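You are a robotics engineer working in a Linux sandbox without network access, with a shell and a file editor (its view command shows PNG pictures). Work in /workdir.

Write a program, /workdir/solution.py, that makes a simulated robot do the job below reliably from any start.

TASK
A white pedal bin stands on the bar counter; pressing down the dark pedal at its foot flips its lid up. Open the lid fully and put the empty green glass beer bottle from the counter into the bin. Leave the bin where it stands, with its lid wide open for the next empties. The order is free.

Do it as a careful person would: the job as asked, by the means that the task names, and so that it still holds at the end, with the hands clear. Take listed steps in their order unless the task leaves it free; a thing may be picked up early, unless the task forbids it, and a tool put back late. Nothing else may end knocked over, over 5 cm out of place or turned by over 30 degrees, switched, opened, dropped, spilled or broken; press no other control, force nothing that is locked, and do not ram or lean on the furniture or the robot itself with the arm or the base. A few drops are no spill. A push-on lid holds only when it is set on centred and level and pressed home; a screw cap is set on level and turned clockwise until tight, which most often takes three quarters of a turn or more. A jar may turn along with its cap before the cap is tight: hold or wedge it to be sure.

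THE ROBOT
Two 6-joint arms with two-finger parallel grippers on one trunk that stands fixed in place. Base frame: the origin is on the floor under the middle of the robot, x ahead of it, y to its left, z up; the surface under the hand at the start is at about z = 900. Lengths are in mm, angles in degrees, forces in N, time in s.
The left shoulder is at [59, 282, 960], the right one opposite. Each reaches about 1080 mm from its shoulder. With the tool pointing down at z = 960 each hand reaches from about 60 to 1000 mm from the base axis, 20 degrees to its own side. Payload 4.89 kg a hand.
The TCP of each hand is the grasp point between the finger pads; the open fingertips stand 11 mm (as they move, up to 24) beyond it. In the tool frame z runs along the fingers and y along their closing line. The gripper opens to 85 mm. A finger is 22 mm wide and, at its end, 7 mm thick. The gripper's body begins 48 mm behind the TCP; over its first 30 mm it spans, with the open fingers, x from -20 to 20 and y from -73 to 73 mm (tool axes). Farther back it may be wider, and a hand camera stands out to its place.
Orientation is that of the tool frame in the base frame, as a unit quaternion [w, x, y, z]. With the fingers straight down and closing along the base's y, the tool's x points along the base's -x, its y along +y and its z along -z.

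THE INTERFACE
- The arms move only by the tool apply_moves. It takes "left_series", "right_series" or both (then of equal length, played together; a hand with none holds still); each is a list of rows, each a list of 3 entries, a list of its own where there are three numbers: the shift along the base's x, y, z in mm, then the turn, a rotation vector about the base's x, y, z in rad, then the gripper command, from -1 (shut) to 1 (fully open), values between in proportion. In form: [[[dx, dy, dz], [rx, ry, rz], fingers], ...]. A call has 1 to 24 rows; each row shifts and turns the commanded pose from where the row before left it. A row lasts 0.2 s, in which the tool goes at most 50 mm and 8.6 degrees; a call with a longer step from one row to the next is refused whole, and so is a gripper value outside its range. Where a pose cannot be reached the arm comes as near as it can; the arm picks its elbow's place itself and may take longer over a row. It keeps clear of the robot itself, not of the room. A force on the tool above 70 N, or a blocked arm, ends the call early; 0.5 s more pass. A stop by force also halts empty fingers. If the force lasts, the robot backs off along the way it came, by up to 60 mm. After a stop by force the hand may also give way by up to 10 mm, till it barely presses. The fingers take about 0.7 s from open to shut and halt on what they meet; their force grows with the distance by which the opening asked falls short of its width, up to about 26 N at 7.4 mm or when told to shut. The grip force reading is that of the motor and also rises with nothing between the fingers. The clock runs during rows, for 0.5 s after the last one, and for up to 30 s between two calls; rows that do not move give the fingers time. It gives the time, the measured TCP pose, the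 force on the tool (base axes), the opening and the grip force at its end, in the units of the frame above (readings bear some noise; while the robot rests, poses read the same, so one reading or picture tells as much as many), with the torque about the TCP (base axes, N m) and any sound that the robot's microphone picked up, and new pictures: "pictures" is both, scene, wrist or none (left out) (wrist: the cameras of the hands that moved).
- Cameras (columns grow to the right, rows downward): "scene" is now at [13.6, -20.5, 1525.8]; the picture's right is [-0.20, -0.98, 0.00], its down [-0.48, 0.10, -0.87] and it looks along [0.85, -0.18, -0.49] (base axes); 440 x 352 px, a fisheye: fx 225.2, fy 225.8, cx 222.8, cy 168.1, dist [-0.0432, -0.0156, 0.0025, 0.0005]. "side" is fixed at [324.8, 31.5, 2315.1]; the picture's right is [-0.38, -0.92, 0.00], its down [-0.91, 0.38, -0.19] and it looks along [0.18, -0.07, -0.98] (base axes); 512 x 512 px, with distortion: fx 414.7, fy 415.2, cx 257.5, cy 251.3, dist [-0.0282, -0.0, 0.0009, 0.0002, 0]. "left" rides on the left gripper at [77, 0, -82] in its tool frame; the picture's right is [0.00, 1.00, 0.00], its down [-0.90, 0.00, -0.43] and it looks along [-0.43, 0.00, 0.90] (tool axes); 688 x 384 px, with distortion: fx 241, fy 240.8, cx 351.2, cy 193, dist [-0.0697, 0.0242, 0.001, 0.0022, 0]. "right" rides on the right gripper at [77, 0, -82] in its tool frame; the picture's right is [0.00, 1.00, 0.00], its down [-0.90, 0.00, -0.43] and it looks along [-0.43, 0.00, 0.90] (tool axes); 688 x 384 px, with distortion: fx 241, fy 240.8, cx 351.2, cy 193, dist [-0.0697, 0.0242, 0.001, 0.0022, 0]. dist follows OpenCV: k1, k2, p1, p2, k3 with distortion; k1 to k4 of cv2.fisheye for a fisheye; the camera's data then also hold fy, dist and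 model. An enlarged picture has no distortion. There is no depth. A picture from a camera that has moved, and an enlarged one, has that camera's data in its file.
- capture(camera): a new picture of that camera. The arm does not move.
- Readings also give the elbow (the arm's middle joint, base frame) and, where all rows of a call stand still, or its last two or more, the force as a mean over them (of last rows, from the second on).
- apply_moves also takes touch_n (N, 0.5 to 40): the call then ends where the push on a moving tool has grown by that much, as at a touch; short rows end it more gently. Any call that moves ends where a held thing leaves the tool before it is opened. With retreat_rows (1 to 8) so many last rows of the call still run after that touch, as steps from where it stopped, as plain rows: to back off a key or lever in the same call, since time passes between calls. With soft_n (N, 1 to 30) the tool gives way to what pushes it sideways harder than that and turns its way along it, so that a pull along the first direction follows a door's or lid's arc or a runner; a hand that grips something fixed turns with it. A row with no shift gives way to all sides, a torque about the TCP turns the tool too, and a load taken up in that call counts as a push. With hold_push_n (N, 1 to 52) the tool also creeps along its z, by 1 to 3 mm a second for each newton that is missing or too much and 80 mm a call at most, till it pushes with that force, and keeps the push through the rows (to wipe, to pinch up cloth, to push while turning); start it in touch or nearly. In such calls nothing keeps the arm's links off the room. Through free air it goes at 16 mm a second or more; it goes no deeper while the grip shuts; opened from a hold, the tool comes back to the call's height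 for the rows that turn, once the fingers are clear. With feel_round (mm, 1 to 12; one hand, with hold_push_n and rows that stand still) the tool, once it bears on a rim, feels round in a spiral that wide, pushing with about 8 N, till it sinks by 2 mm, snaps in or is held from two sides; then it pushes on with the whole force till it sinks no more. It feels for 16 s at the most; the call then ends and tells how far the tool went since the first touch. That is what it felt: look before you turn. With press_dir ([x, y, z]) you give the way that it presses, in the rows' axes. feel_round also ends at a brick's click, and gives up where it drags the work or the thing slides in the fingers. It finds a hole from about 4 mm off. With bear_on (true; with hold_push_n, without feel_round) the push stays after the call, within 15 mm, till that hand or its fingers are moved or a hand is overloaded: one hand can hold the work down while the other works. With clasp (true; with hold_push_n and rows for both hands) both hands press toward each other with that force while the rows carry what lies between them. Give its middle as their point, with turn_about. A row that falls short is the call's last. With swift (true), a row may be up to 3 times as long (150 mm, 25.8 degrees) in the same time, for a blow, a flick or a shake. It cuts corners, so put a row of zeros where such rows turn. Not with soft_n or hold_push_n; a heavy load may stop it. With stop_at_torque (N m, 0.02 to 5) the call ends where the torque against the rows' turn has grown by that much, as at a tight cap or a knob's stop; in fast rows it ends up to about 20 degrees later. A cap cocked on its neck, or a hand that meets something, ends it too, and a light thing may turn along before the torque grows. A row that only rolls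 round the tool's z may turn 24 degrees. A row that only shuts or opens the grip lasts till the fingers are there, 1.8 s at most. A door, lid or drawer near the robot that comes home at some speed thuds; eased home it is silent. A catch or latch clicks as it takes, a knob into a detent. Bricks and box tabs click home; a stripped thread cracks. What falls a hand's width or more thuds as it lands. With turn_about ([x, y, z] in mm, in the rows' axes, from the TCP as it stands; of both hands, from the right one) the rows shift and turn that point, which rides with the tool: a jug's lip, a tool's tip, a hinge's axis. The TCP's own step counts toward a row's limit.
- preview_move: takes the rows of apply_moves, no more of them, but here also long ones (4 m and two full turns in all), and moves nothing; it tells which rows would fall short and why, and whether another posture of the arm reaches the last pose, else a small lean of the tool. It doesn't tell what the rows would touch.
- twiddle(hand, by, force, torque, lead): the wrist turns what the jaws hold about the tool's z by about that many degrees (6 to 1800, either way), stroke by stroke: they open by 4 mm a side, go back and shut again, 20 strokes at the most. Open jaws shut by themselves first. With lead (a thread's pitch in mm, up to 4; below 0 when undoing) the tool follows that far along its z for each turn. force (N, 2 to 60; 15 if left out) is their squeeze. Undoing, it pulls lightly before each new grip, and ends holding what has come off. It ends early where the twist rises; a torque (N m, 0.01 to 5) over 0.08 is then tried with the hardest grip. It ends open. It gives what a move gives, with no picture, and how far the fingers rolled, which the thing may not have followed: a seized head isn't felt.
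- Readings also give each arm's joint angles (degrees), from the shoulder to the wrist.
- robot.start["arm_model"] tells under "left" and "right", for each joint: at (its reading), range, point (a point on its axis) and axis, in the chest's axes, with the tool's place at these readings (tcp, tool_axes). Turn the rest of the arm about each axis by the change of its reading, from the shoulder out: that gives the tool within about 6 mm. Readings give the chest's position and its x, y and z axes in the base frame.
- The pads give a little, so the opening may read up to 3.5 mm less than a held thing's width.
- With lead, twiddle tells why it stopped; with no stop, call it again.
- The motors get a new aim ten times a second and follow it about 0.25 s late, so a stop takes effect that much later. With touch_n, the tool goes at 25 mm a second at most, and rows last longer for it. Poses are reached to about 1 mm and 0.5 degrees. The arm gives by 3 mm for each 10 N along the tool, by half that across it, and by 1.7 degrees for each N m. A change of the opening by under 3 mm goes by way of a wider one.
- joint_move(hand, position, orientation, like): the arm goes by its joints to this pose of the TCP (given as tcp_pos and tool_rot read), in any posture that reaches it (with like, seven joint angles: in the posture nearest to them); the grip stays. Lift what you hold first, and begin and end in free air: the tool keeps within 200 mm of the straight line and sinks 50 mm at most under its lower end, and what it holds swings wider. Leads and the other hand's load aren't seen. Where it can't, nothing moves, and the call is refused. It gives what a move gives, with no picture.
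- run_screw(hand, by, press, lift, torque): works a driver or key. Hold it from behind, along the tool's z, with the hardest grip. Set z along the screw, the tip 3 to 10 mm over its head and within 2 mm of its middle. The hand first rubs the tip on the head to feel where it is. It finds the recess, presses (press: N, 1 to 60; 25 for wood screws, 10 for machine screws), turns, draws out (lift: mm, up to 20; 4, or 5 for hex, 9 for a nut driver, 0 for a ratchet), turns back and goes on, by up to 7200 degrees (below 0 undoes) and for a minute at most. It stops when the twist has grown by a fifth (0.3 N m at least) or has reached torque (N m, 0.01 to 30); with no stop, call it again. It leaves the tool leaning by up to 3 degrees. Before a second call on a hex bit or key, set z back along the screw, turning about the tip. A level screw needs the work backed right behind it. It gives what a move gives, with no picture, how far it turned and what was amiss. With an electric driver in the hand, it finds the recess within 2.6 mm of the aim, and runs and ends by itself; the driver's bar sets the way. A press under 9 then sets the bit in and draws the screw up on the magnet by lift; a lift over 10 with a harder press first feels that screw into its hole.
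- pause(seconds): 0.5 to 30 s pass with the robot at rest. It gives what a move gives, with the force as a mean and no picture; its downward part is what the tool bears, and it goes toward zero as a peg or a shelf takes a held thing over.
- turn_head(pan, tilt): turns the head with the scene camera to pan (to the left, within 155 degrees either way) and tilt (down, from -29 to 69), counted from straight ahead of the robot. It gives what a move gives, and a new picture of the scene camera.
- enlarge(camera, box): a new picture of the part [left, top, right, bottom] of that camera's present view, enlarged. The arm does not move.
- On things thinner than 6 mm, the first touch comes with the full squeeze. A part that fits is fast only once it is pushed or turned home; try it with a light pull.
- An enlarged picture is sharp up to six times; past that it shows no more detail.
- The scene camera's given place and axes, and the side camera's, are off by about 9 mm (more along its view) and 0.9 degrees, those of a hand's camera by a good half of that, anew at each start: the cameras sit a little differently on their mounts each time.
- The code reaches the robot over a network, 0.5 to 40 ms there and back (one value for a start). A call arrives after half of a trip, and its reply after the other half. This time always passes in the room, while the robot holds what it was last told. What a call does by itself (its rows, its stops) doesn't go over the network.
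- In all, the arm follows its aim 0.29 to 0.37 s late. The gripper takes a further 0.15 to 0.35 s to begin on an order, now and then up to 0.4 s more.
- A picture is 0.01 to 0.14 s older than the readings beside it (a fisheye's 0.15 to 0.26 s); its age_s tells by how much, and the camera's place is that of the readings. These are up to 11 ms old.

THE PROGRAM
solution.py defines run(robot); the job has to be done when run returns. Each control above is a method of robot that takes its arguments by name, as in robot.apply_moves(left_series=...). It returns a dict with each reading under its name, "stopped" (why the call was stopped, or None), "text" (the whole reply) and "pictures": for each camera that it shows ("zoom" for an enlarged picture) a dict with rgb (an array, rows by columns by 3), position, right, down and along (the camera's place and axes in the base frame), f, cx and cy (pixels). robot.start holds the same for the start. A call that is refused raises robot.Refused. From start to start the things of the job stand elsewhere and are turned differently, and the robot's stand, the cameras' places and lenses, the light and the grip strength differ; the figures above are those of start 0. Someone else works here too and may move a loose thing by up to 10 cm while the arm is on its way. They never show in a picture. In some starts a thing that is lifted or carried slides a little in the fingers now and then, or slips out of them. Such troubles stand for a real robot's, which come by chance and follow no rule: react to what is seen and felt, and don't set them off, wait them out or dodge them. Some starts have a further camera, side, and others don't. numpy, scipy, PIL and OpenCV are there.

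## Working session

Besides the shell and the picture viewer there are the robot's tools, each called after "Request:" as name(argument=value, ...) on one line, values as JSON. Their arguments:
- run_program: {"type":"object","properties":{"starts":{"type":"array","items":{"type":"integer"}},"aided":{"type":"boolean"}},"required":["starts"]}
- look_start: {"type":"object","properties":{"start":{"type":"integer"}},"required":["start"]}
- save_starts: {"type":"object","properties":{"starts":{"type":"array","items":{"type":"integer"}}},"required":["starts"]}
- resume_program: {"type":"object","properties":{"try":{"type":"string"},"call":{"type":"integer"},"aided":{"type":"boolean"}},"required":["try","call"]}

Start 0 reads:
time_s: 0.0
left_tcp_pos: [512.7, 282.0, 1229.6]
left_tool_rot: [0.0, 0.0, 1.0, 0.0]
left_force: [0.0, -0.3, -0.1]
left_ft_torque: [-0.01, 0.03, -0.02]
left_grip_width: 84.9
left_finger_force: 0.1
left_joint angles: [0.5, -3.8, 0.0, 80.9, 77.1, 90.0, 0.5]
left_elbow: [31.7, 412.8, 1385.2]
right_tcp_pos: [512.7, -281.8, 1229.4]
right_tool_rot: [0.0, 0.0, 1.0, 0.0]
right_force: [0.2, 0.2, -0.3]
right_ft_torque: [0.0, 0.03, 0.0]
right_grip_width: 85.0
right_finger_force: 0.1
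right_joint angles: [0.5, -3.8, 0.0, 81.0, 77.1, 90.0, 0.5]
right_elbow: [29.6, -415.6, 1384.3]
chest position: [0.1, 0.1, 959.9]
chest axes: [[1.0, 0.0, 0.0], [0.0, 1.0, 0.0], [0.0, 0.0, 1.0]]
head pan, tilt: [-11.6, 29.7]
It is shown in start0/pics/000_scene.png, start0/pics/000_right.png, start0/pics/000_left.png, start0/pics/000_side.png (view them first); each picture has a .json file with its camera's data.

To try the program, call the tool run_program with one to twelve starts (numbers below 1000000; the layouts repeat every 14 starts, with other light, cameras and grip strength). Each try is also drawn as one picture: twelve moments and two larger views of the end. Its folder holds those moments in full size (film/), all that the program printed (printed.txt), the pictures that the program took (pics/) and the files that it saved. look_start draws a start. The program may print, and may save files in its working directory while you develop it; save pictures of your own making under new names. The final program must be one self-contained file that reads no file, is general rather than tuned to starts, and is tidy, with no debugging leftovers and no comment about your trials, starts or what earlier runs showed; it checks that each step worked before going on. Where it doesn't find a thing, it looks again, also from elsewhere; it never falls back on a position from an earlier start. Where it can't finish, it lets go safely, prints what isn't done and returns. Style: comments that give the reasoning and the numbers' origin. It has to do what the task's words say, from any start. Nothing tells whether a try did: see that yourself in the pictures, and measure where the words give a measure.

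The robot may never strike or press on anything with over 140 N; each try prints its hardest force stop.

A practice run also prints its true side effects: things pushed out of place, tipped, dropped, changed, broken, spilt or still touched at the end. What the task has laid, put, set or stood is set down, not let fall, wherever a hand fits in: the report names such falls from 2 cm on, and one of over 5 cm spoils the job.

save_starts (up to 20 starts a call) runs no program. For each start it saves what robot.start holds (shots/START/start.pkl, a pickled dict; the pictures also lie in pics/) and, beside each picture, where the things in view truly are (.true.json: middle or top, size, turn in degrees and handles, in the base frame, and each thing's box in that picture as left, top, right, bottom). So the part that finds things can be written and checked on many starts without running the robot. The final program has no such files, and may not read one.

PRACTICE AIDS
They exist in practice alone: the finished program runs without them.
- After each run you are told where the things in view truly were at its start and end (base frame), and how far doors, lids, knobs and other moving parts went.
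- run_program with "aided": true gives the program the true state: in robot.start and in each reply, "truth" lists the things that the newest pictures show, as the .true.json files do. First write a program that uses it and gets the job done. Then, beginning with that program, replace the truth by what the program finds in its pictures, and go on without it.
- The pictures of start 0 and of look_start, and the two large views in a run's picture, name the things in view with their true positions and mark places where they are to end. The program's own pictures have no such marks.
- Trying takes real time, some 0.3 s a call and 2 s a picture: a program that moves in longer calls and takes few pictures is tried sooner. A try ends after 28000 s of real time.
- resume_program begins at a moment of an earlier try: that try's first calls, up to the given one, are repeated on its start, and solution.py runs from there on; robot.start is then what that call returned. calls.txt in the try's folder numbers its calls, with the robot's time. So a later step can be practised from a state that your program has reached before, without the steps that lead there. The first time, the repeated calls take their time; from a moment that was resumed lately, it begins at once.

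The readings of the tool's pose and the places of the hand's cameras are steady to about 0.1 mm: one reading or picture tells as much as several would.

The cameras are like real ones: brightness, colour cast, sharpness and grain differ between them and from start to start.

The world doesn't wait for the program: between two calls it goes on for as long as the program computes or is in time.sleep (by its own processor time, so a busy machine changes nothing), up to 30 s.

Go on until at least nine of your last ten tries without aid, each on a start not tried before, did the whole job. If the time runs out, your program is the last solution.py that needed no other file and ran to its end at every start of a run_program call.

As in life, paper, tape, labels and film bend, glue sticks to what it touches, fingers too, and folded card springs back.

```bash
cd /workdir; ls -laR . | head -50; cat start0/pics/*.json; nproc; free -g; python3 -c "import cv2, scipy, numpy; print(cv2.__version__, scipy.__version__, numpy.__version__)"
```

```text
.:
total 16
drwxr-xr-x  4 agent agent 4096 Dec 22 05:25 .
drwxr-xr-x 22 root  root  4096 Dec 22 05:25 ..
drwxr-xr-x  2 agent agent 4096 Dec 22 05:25 pics
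drwxr-xr-x  3 agent agent 4096 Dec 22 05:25 start0

./pics:
total 8
drwxr-xr-x 2 agent agent 4096 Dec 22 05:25 .
drwxr-xr-x 4 agent agent 4096 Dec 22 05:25 ..

./start0:
total 12
drwxr-xr-x 3 agent agent 4096 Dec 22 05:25 .
drwxr-xr-x 4 agent agent 4096 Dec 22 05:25 ..
drwxr-xr-x 2 agent agent 4096 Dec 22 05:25 pics

./start0/pics:
total 1212
drwxr-xr-x 2 agent agent   4096 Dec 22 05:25 .
drwxr-xr-x 3 agent agent   4096 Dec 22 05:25 ..
-rw-r--r-- 1 agent agent    271 Jan  1  1970 000_left.json
-rw-r--r-- 1 agent agent 335339 Jan  1  1970 000_left.png
-rw-r--r-- 1 agent agent    271 Jan  1  1970 000_right.json
-rw-r--r-- 1 agent agent 298527 Jan  1  1970 000_right.png
-rw-r--r-- 1 agent agent    272 Jan  1  1970 000_scene.json
-rw-r--r-- 1 agent agent 226381 Jan  1  1970 000_scene.png
-rw-r--r-- 1 agent agent    270 Jan  1  1970 000_side.json
-rw-r--r-- 1 agent agent 350905 Jan  1  1970 000_side.png
{"position": [436.4, 282.4, 1310.8], "right": [-0.0012, 1.0, -0.0006], "down": [0.9028, 0.0014, 0.4301], "along": [0.4301, 0.0001, -0.9028], "f": 241.0, "cx": 351.2, "cy": 193.0, "fy": 240.8, "dist": [-0.0697, 0.0242, 0.001, 0.0022, 0], "model": "radial", "age_s": 0.101}{"position": [435.1, -280.7, 1310.6], "right": [-0.0011, 1.0, 0.0003], "down": [0.9028, 0.0009, 0.4302], "along": [0.4302, 0.0007, -0.9028], "f": 241.0, "cx": 351.2, "cy": 193.0, "fy": 240.8, "dist": [-0.0697, 0.0242, 0.001, 0.0022, 0], "model": "radial", "age_s": 0.091}{"position": [13.6, -20.5, 1525.8], "right": [-0.2017, -0.9794, 0.0], "down": [-0.4847, 0.0998, -0.869], "along": [0.8511, -0.1753, -0.4949], "f": 225.2, "cx": 222.8, "cy": 168.1, "fy": 225.8, "dist": [-0.0432, -0.0156, 0.0025, 0.0005], "model": "fisheye", "age_s": 0.228}{"position": [324.8, 31.5, 2315.1], "right": [-0.3848, -0.923, 0.0], "down":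 [-0.9058, 0.3776, -0.1924], "along": [0.1775, -0.074, -0.9813], "f": 414.7, "cx": 257.5, "cy": 251.3, "fy": 415.2, "dist": [-0.0282, -0.0, 0.0009, 0.0002, 0], "model": "radial", "age_s": 0.073}2
               total        used        free      shared  buff/cache   available
Mem:               3           0           3           0           0           3
Swap:              0           0           0
4.12.0 1.16.1 2.3.5
```

View /workdir/start0/pics/000_scene.png

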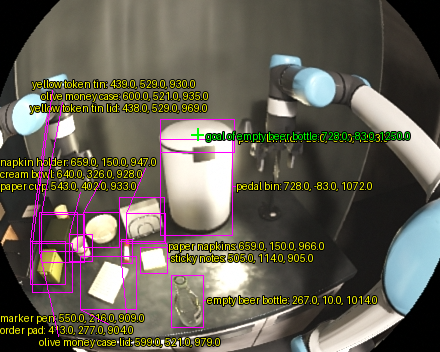

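View /workdir/start0/pics/000_right.png

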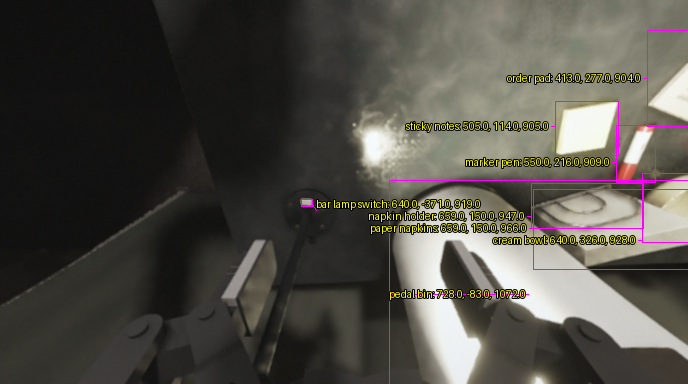

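View /workdir/start0/pics/000_left.png

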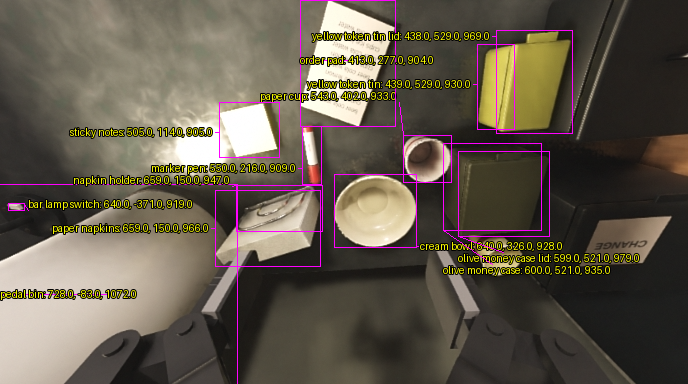

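View /workdir/start0/pics/000_side.png

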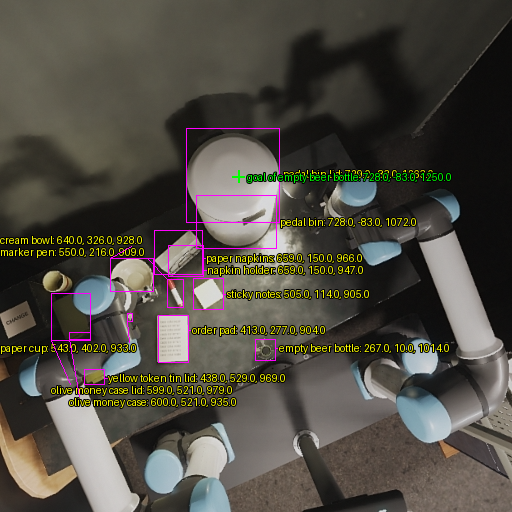

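Request:
save_starts(starts=[0,1,2,3,4,5,6,7,8,9,10,11,12,13,14,15,16,17,18,19])

```text
shots/0: start.pkl, pics/000_scene.true.json, pics/000_right.true.json, pics/000_left.true.json, pics/000_side.true.json
shots/1: start.pkl, pics/000_scene.true.json, pics/000_right.true.json, pics/000_left.true.json, pics/000_side.true.json
shots/2: start.pkl, pics/000_scene.true.json, pics/000_right.true.json, pics/000_left.true.json, pics/000_side.true.json
shots/3: start.pkl, pics/000_scene.true.json, pics/000_right.true.json, pics/000_left.true.json, pics/000_side.true.json
shots/4: start.pkl, pics/000_scene.true.json, pics/000_right.true.json, pics/000_left.true.json, pics/000_side.true.json
shots/5: start.pkl, pics/000_scene.true.json, pics/000_right.true.json, pics/000_left.true.json, pics/000_side.true.json
shots/6: start.pkl, pics/000_scene.true.json, pics/000_right.true.json, pics/000_left.true.json, pics/000_side.true.json
shots/7: start.pkl, pics/000_scene.true.json, pics/000_right.true.json, pics/000_left.true.json, pics/000_side.true.json
shots/8: start.pkl, pics/000_scene.true.json, pics/000_right.true.json, pics/000_left.true.json, pics/000_side.true.json
shots/9: start.pkl, pics/000_scene.true.json, pics/000_right.true.json, pics/000_left.true.json, pics/000_side.true.json
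shots/10: start.pkl, pics/000_scene.true.json, pics/000_right.true.json, pics/000_left.true.json, pics/000_side.true.json
shots/11: start.pkl, pics/000_scene.true.json, pics/000_right.true.json, pics/000_left.true.json, pics/000_side.true.json
shots/12: start.pkl, pics/000_scene.true.json, pics/000_right.true.json, pics/000_left.true.json, pics/000_side.true.json
shots/13: start.pkl, pics/000_scene.true.json, pics/000_right.true.json, pics/000_left.true.json, pics/000_side.true.json
shots/14: start.pkl, pics/000_scene.true.json, pics/000_right.true.json, pics/000_left.true.json, pics/000_side.true.json
shots/15: start.pkl, pics/000_scene.true.json, pics/000_right.true.json, pics/000_left.true.json, pics/000_side.true.json
shots/16: start.pkl, pics/000_scene.true.json, pics/000_right.true.json, pics/000_left.true.json, pics/000_side.true.json
shots/17: start.pkl, pics/000_scene.true.json, pics/000_right.true.json, pics/000_left.true.json, pics/000_side.true.json
shots/18: start.pkl, pics/000_scene.true.json, pics/000_right.true.json, pics/000_left.true.json, pics/000_side.true.json
shots/19: start.pkl, pics/000_scene.true.json, pics/000_right.true.json, pics/000_left.true.json, pics/000_side.true.json
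```

```bash
cd /workdir; ls shots/0 shots/0/pics shots/1/pics; cat shots/0/pics/000_scene.true.json; echo; cat shots/0/pics/000_side.true.json; python3 -c "
import pickle
s=pickle.load(open('shots/0/start.pkl','rb'))
for k,v in s.items():
    if k=='pictures':
        for c,p in v.items(): print(c,{a:(b if a!='rgb' else b.shape) for a,b in p.items()})
    else: print(k,':',v)
"
```

```text
shots/0:
pics
start.pkl

shots/0/pics:
000_left.json
000_left.png
000_left.true.json
000_right.json
000_right.png
000_right.true.json
000_scene.json
000_scene.png
000_scene.true.json
000_side.json
000_side.png
000_side.true.json

shots/1/pics:
000_left.json
000_left.png
000_left.true.json
000_right.json
000_right.png
000_right.true.json
000_scene.json
000_scene.png
000_scene.true.json
000_side.json
000_side.png
000_side.true.json
{"time_s": 0.0, "things": [{"name": "pedal bin lid", "centre": [729.0, -83.0, 1263.0], "handles": [[864.0, -69.0, 1251.0]], "moves": "turns", "axis": [0.1, -0.99, 0.0], "pivot": [604.0, -96.0, 1249.0], "now": -0.0, "shut_open": [0.0, 94.0], "box": [160, 119, 234, 152]}, {"name": "empty beer bottle", "centre": [267.0, 10.0, 1014.0], "size": [60.0, 60.0, 228.0], "yaw": -16.0, "tilt": 0, "foot_top_z": [900.0, 1128.0], "box": [171, 275, 203, 327]}, {"name": "pedal bin", "centre": [728.0, -83.0, 1072.0], "size": [250.0, 250.0, 345.0], "yaw": 96.0, "tilt": 0, "foot_top_z": [900.0, 1245.0], "box": [160, 139, 232, 235]}, {"name": "paper cup", "centre": [543.0, 402.0, 933.0], "size": [66.0, 66.0, 65.0], "yaw": -90.0, "tilt": 0, "foot_top_z": [900.0, 965.0], "box": [69, 234, 92, 261]}, {"name": "paper napkins", "centre": [659.0, 150.0, 966.0], "size": [147.0, 37.0, 124.0], "yaw": -70.0, "tilt": 0, "foot_top_z": [904.0, 1028.0], "box": [119, 197, 164, 241]}, {"name": "marker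 pen", "centre": [550.0, 216.0, 909.0], "size": [100.0, 20.0, 18.0], "yaw": 5.0, "tilt": 0, "foot_top_z": [900.0, 918.0], "box": [121, 239, 132, 263]}, {"name": "cream bowl", "centre": [640.0, 326.0, 928.0], "size": [140.0, 136.0, 56.0], "yaw": -90.0, "tilt": 0, "foot_top_z": [900.0, 956.0], "box": [83, 212, 119, 247]}, {"name": "order pad", "centre": [413.0, 277.0, 904.0], "size": [100.0, 150.0, 8.0], "yaw": -110.0, "tilt": 0, "foot_top_z": [900.0, 908.0], "box": [80, 256, 136, 309]}, {"name": "bar lamp switch", "centre": [640.0, -371.0, 919.0], "handles": [[640.0, -371.0, 922.0]], "moves": "turns", "axis": [1.0, 0.0, 0.0], "pivot": [640.0, -370.0, 917.0], "now": 10.0, "shut_open": [-10.0, 10.0]}, {"name": "olive money case lid", "centre": [599.0, 521.0, 979.0], "handles": [[529.0, 516.0, 979.0]], "moves": "turns", "axis": [-0.07, 1.0, 0.0], "pivot": [665.0, 526.0, 972.0], "now": -0.0, "shut_open": [0.0, 95.0], "box": [39, 212, 77, 251]}, {"name": "sticky notes", "centre": [505.0, 114.0, 905.0], "size": [76.0, 76.0, 10.0], "yaw": -80.0, "tilt": 0, "foot_top_z": [900.0, 910.0], "box": [140, 247, 167, 273]}, {"name": "yellow token tin lid", "centre": [438.0, 529.0, 969.0], "handles": [[378.0, 524.0, 969.0]], "moves": "turns", "axis": [-0.07, 1.0, 0.0], "pivot": [494.0, 533.0, 962.0], "now": -0.0, "shut_open": [0.0, 95.0], "box": [30, 241, 65, 284]}, {"name": "napkin holder", "centre": [659.0, 150.0, 947.0], "size": [150.0, 55.0, 93.0], "yaw": -70.0, "tilt": 0, "foot_top_z": [900.0, 993.0], "box": [126, 213, 165, 243]}, {"name": "olive money case", "centre": [600.0, 521.0, 935.0], "size": [120.0, 130.0, 71.0], "yaw": -86.0, "tilt": 0, "foot_top_z": [900.0, 971.0], "box": [41, 214, 84, 262]}, {"name": "yellow token tin", "centre": [439.0, 529.0, 930.0], "size": [70.0, 110.0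, 61.0], "yaw": -86.0, "tilt": 0, "foot_top_z": [900.0, 961.0], "box": [32, 243, 72, 292]}]}
{"time_s": 0.0, "things": [{"name": "pedal bin lid", "centre": [729.0, -83.0, 1263.0], "handles": [[864.0, -69.0, 1251.0]], "moves": "turns", "axis": [0.1, -0.99, 0.0], "pivot": [604.0, -96.0, 1249.0], "now": -0.0, "shut_open": [0.0, 94.0], "box": [186, 128, 279, 222]}, {"name": "empty beer bottle", "centre": [267.0, 10.0, 1014.0], "size": [60.0, 60.0, 228.0], "yaw": -16.0, "tilt": 0, "foot_top_z": [900.0, 1128.0], "box": [255, 339, 275, 360]}, {"name": "pedal bin", "centre": [728.0, -83.0, 1072.0], "size": [250.0, 250.0, 345.0], "yaw": 96.0, "tilt": 0, "foot_top_z": [900.0, 1245.0], "box": [196, 195, 276, 248]}, {"name": "paper cup", "centre": [543.0, 402.0, 933.0], "size": [66.0, 66.0, 65.0], "yaw": -90.0, "tilt": 0, "foot_top_z": [900.0, 965.0], "box": [127, 313, 132, 321]}, {"name": "paper napkins", "centre": [659.0, 150.0, 966.0], "size": [147.0, 37.0, 124.0], "yaw": -70.0, "tilt": 0, "foot_top_z": [904.0, 1028.0], "box": [154, 230, 202, 274]}, {"name": "marker pen", "centre": [550.0, 216.0, 909.0], "size": [100.0, 20.0, 18.0], "yaw": 5.0, "tilt": 0, "foot_top_z": [900.0, 918.0], "box": [167, 279, 183, 307]}, {"name": "cream bowl", "centre": [640.0, 326.0, 928.0], "size": [140.0, 136.0, 56.0], "yaw": -90.0, "tilt": 0, "foot_top_z": [900.0, 956.0], "box": [110, 258, 153, 291]}, {"name": "order pad", "centre": [413.0, 277.0, 904.0], "size": [100.0, 150.0, 8.0], "yaw": -110.0, "tilt": 0, "foot_top_z": [900.0, 908.0], "box": [158, 315, 188, 362]}, {"name": "bar lamp switch", "centre": [640.0, -371.0, 919.0], "handles": [[640.0, -371.0, 922.0]], "moves": "turns", "axis": [1.0, 0.0, 0.0], "pivot": [640.0, -370.0, 917.0], "now": 10.0, "shut_open": [-10.0, 10.0]}, {"name": "olive money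 case lid", "centre": [599.0, 521.0, 979.0], "handles": [[529.0, 516.0, 979.0]], "moves": "turns", "axis": [-0.07, 1.0, 0.0], "pivot": [665.0, 526.0, 972.0], "now": -0.0, "shut_open": [0.0, 95.0], "box": [51, 293, 90, 340]}, {"name": "sticky notes", "centre": [505.0, 114.0, 905.0], "size": [76.0, 76.0, 10.0], "yaw": -80.0, "tilt": 0, "foot_top_z": [900.0, 910.0], "box": [193, 278, 223, 309]}, {"name": "yellow token tin lid", "centre": [438.0, 529.0, 969.0], "handles": [[378.0, 524.0, 969.0]], "moves": "turns", "axis": [-0.07, 1.0, 0.0], "pivot": [494.0, 533.0, 962.0], "now": -0.0, "shut_open": [0.0, 95.0], "box": [84, 369, 104, 384]}, {"name": "napkin holder", "centre": [659.0, 150.0, 947.0], "size": [150.0, 55.0, 93.0], "yaw": -70.0, "tilt": 0, "foot_top_z": [900.0, 993.0], "box": [168, 245, 203, 276]}, {"name": "olive money case", "centre": [600.0, 521.0, 935.0], "size": [120.0, 130.0, 71.0], "yaw": -86.0, "tilt": 0, "foot_top_z": [900.0, 971.0], "box": [69, 332, 90, 339]}, {"name": "yellow token tin", "centre": [439.0, 529.0, 930.0], "size": [70.0, 110.0, 61.0], "yaw": -86.0, "tilt": 0, "foot_top_z": [900.0, 961.0]}]}stopped : None
text : time_s: 0.0
left_tcp_pos: [512.7, 282.0, 1229.6]
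left_tool_rot: [0.0, 0.0, 1.0, 0.0]
left_force: [0.0, -0.3, -0.1]
left_ft_torque: [-0.01, 0.03, -0.02]
left_grip_width: 84.9
left_finger_force: 0.1
left_joint angles: [0.5, -3.8, 0.0, 80.9, 77.1, 90.0, 0.5]
left_elbow: [31.7, 412.8, 1385.2]
right_tcp_pos: [512.7, -281.8, 1229.4]
right_tool_rot: [0.0, 0.0, 1.0, 0.0]
right_force: [0.2, 0.2, -0.3]
right_ft_torque: [0.0, 0.03, 0.0]
right_grip_width: 85.0
right_finger_force: 0.1
right_joint angles: [0.5, -3.8, 0.0, 81.0, 77.1, 90.0, 0.5]
right_elbow: [29.6, -415.6, 1384.3]
chest position: [0.1, 0.1, 959.9]
chest axes: [[1.0, 0.0, 0.0], [0.0, 1.0, 0.0], [0.0, 0.0, 1.0]]
head pan, tilt: [-11.6, 29.7]
time_s : 0.0
left_tcp_pos : [512.7, 282.0, 1229.6]
left_tool_rot : [0.0, 0.0, 1.0, 0.0]
left_force : [0.0, -0.3, -0.1]
left_ft_torque : [-0.01, 0.03, -0.02]
left_grip_width : 84.9
left_finger_force : 0.1
left_joint angles : [0.5, -3.8, 0.0, 80.9, 77.1, 90.0, 0.5]
left_elbow : [31.7, 412.8, 1385.2]
right_tcp_pos : [512.7, -281.8, 1229.4]
right_tool_rot : [0.0, 0.0, 1.0, 0.0]
right_force : [0.2, 0.2, -0.3]
right_ft_torque : [0.0, 0.03, 0.0]
right_grip_width : 85.0
right_finger_force : 0.1
right_joint angles : [0.5, -3.8, 0.0, 81.0, 77.1, 90.0, 0.5]
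right_elbow : [29.6, -415.6, 1384.3]
chest position : [0.1, 0.1, 959.9]
chest axes : [[1.0, 0.0, 0.0], [0.0, 1.0, 0.0], [0.0, 0.0, 1.0]]
head pan, tilt : [-11.6, 29.7]
scene {'position': array([  13.6,  -20.5, 1525.8]), 'right': array([-0.2017, -0.9794,  0.    ]), 'down': array([-0.4847,  0.0998, -0.869 ]), 'along': array([ 0.8511, -0.1753, -0.4949]), 'f': 225.2, 'cx': 222.8, 'cy': 168.1, 'fy': 225.8, 'dist': array([-0.0432, -0.0156,  0.0025,  0.0005]), 'model': 'fisheye', 'age_s': 0.228, 'rgb': (352, 440, 3)}
right {'position': array([ 435.1, -280.7, 1310.6]), 'right': array([-1.1e-03,  1.0e+00,  3.0e-04]), 'down': array([9.028e-01, 9.000e-04, 4.302e-01]), 'along': array([ 4.302e-01,  7.000e-04, -9.028e-01]), 'f': 241.0, 'cx': 351.2, 'cy': 193.0, 'fy': 240.8, 'dist': array([-0.0697,  0.0242,  0.001 ,  0.0022,  0.    ]), 'model': 'radial', 'age_s': 0.091, 'rgb': (384, 688, 3)}
left {'position': array([ 436.4,  282.4, 1310.8]), 'right': array([-1.2e-03,  1.0e+00, -6.0e-04]), 'down': array([0.9028, 0.0014, 0.4301]), 'along': array([ 4.301e-01,  1.000e-04, -9.028e-01]), 'f': 241.0, 'cx': 351.2, 'cy': 193.0, 'fy': 240.8, 'dist': array([-0.0697,  0.0242,  0.001 ,  0.0022,  0.    ]), 'model': 'radial', 'age_s': 0.101, 'rgb': (384, 688, 3)}
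side {'position': array([ 324.8,   31.5, 2315.1]), 'right': array([-0.3848, -0.923 ,  0.    ]), 'down': array([-0.9058,  0.3776, -0.1924]), 'along': array([ 0.1775, -0.074 , -0.9813]), 'f': 414.7, 'cx': 257.5, 'cy': 251.3, 'fy': 415.2, 'dist': array([-0.0282, -0.    ,  0.0009,  0.0002,  0.    ]), 'model': 'radial', 'age_s': 0.073, 'rgb': (512, 512, 3)}
arm_model : {'left': {'at': [0.51, -3.81, 0.0, 80.92, 77.11, 89.98, 0.51], 'range': [[-170.0, 170.0], [-95.0, 112.0], [0.0, 0.0], [2.0, 164.0], [-66.0, 273.0], [-170.0, 170.0], [-175.0, 175.0]], 'point': [[60.0, 420.0, 0.0], [58.8, 282.0, 0.0], [58.8, 282.0, 0.0], [31.7, 413.2, 424.1], [413.8, 409.8, 511.5], [412.7, 282.9, 511.5], [512.7, 281.9, 411.5]], 'axis': [[0.0, 0.0, -1.0], [0.0089, 1.0, 0.0], [0.0, 0.0, 0.0], [0.0089, 1.0, 0.0], [-0.0089, -1.0, 0.0], [1.0, -0.0089, 0.0], [0.0, 0.0003, 1.0]], 'slides': [False, False, False, False, False, False, False], 'tcp': [512.7, 281.9, 269.5], 'tool_axes': [[-1.0, 0.0, 0.0], [0.0, 1.0, -0.0003], [0.0, -0.0003, -1.0]]}, 'right': {'at': [0.52, -3.84, 0.0, 80.97, 77.13, 89.99, 0.52], 'range': [[-170.0, 170.0], [-95.0, 112.0], [0.0, 0.0], [2.0, 164.0], [-66.0, 273.0], [-170.0, 170.0], [-175.0, 175.0]], 'point': [[60.0, -420.0, 0.0], [58.7, -282.0, 0.0], [58.7, -282.0, 0.0], [31.5, -413.3, 424.0], [413.6, -409.8, 511.4], [412.5, -282.8, 511.4], [512.5, -281.9, 411.4]], 'axis': [[0.0, 0.0, 1.0], [-0.0091, 1.0, 0.0], [0.0, 0.0, 0.0], [-0.0091, 1.0, 0.0], [0.0091, -1.0, 0.0], [-1.0, -0.0091, -0.0001], [0.0001, 0.0002, -1.0]], 'slides': [False, False, False, False, False, False, False], 'tcp': [512.5, -281.8, 269.3], 'tool_axes': [[-1.0, 0.0, -0.0001], [0.0, 1.0, 0.0002], [0.0001, 0.0002, -1.0]]}}
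```

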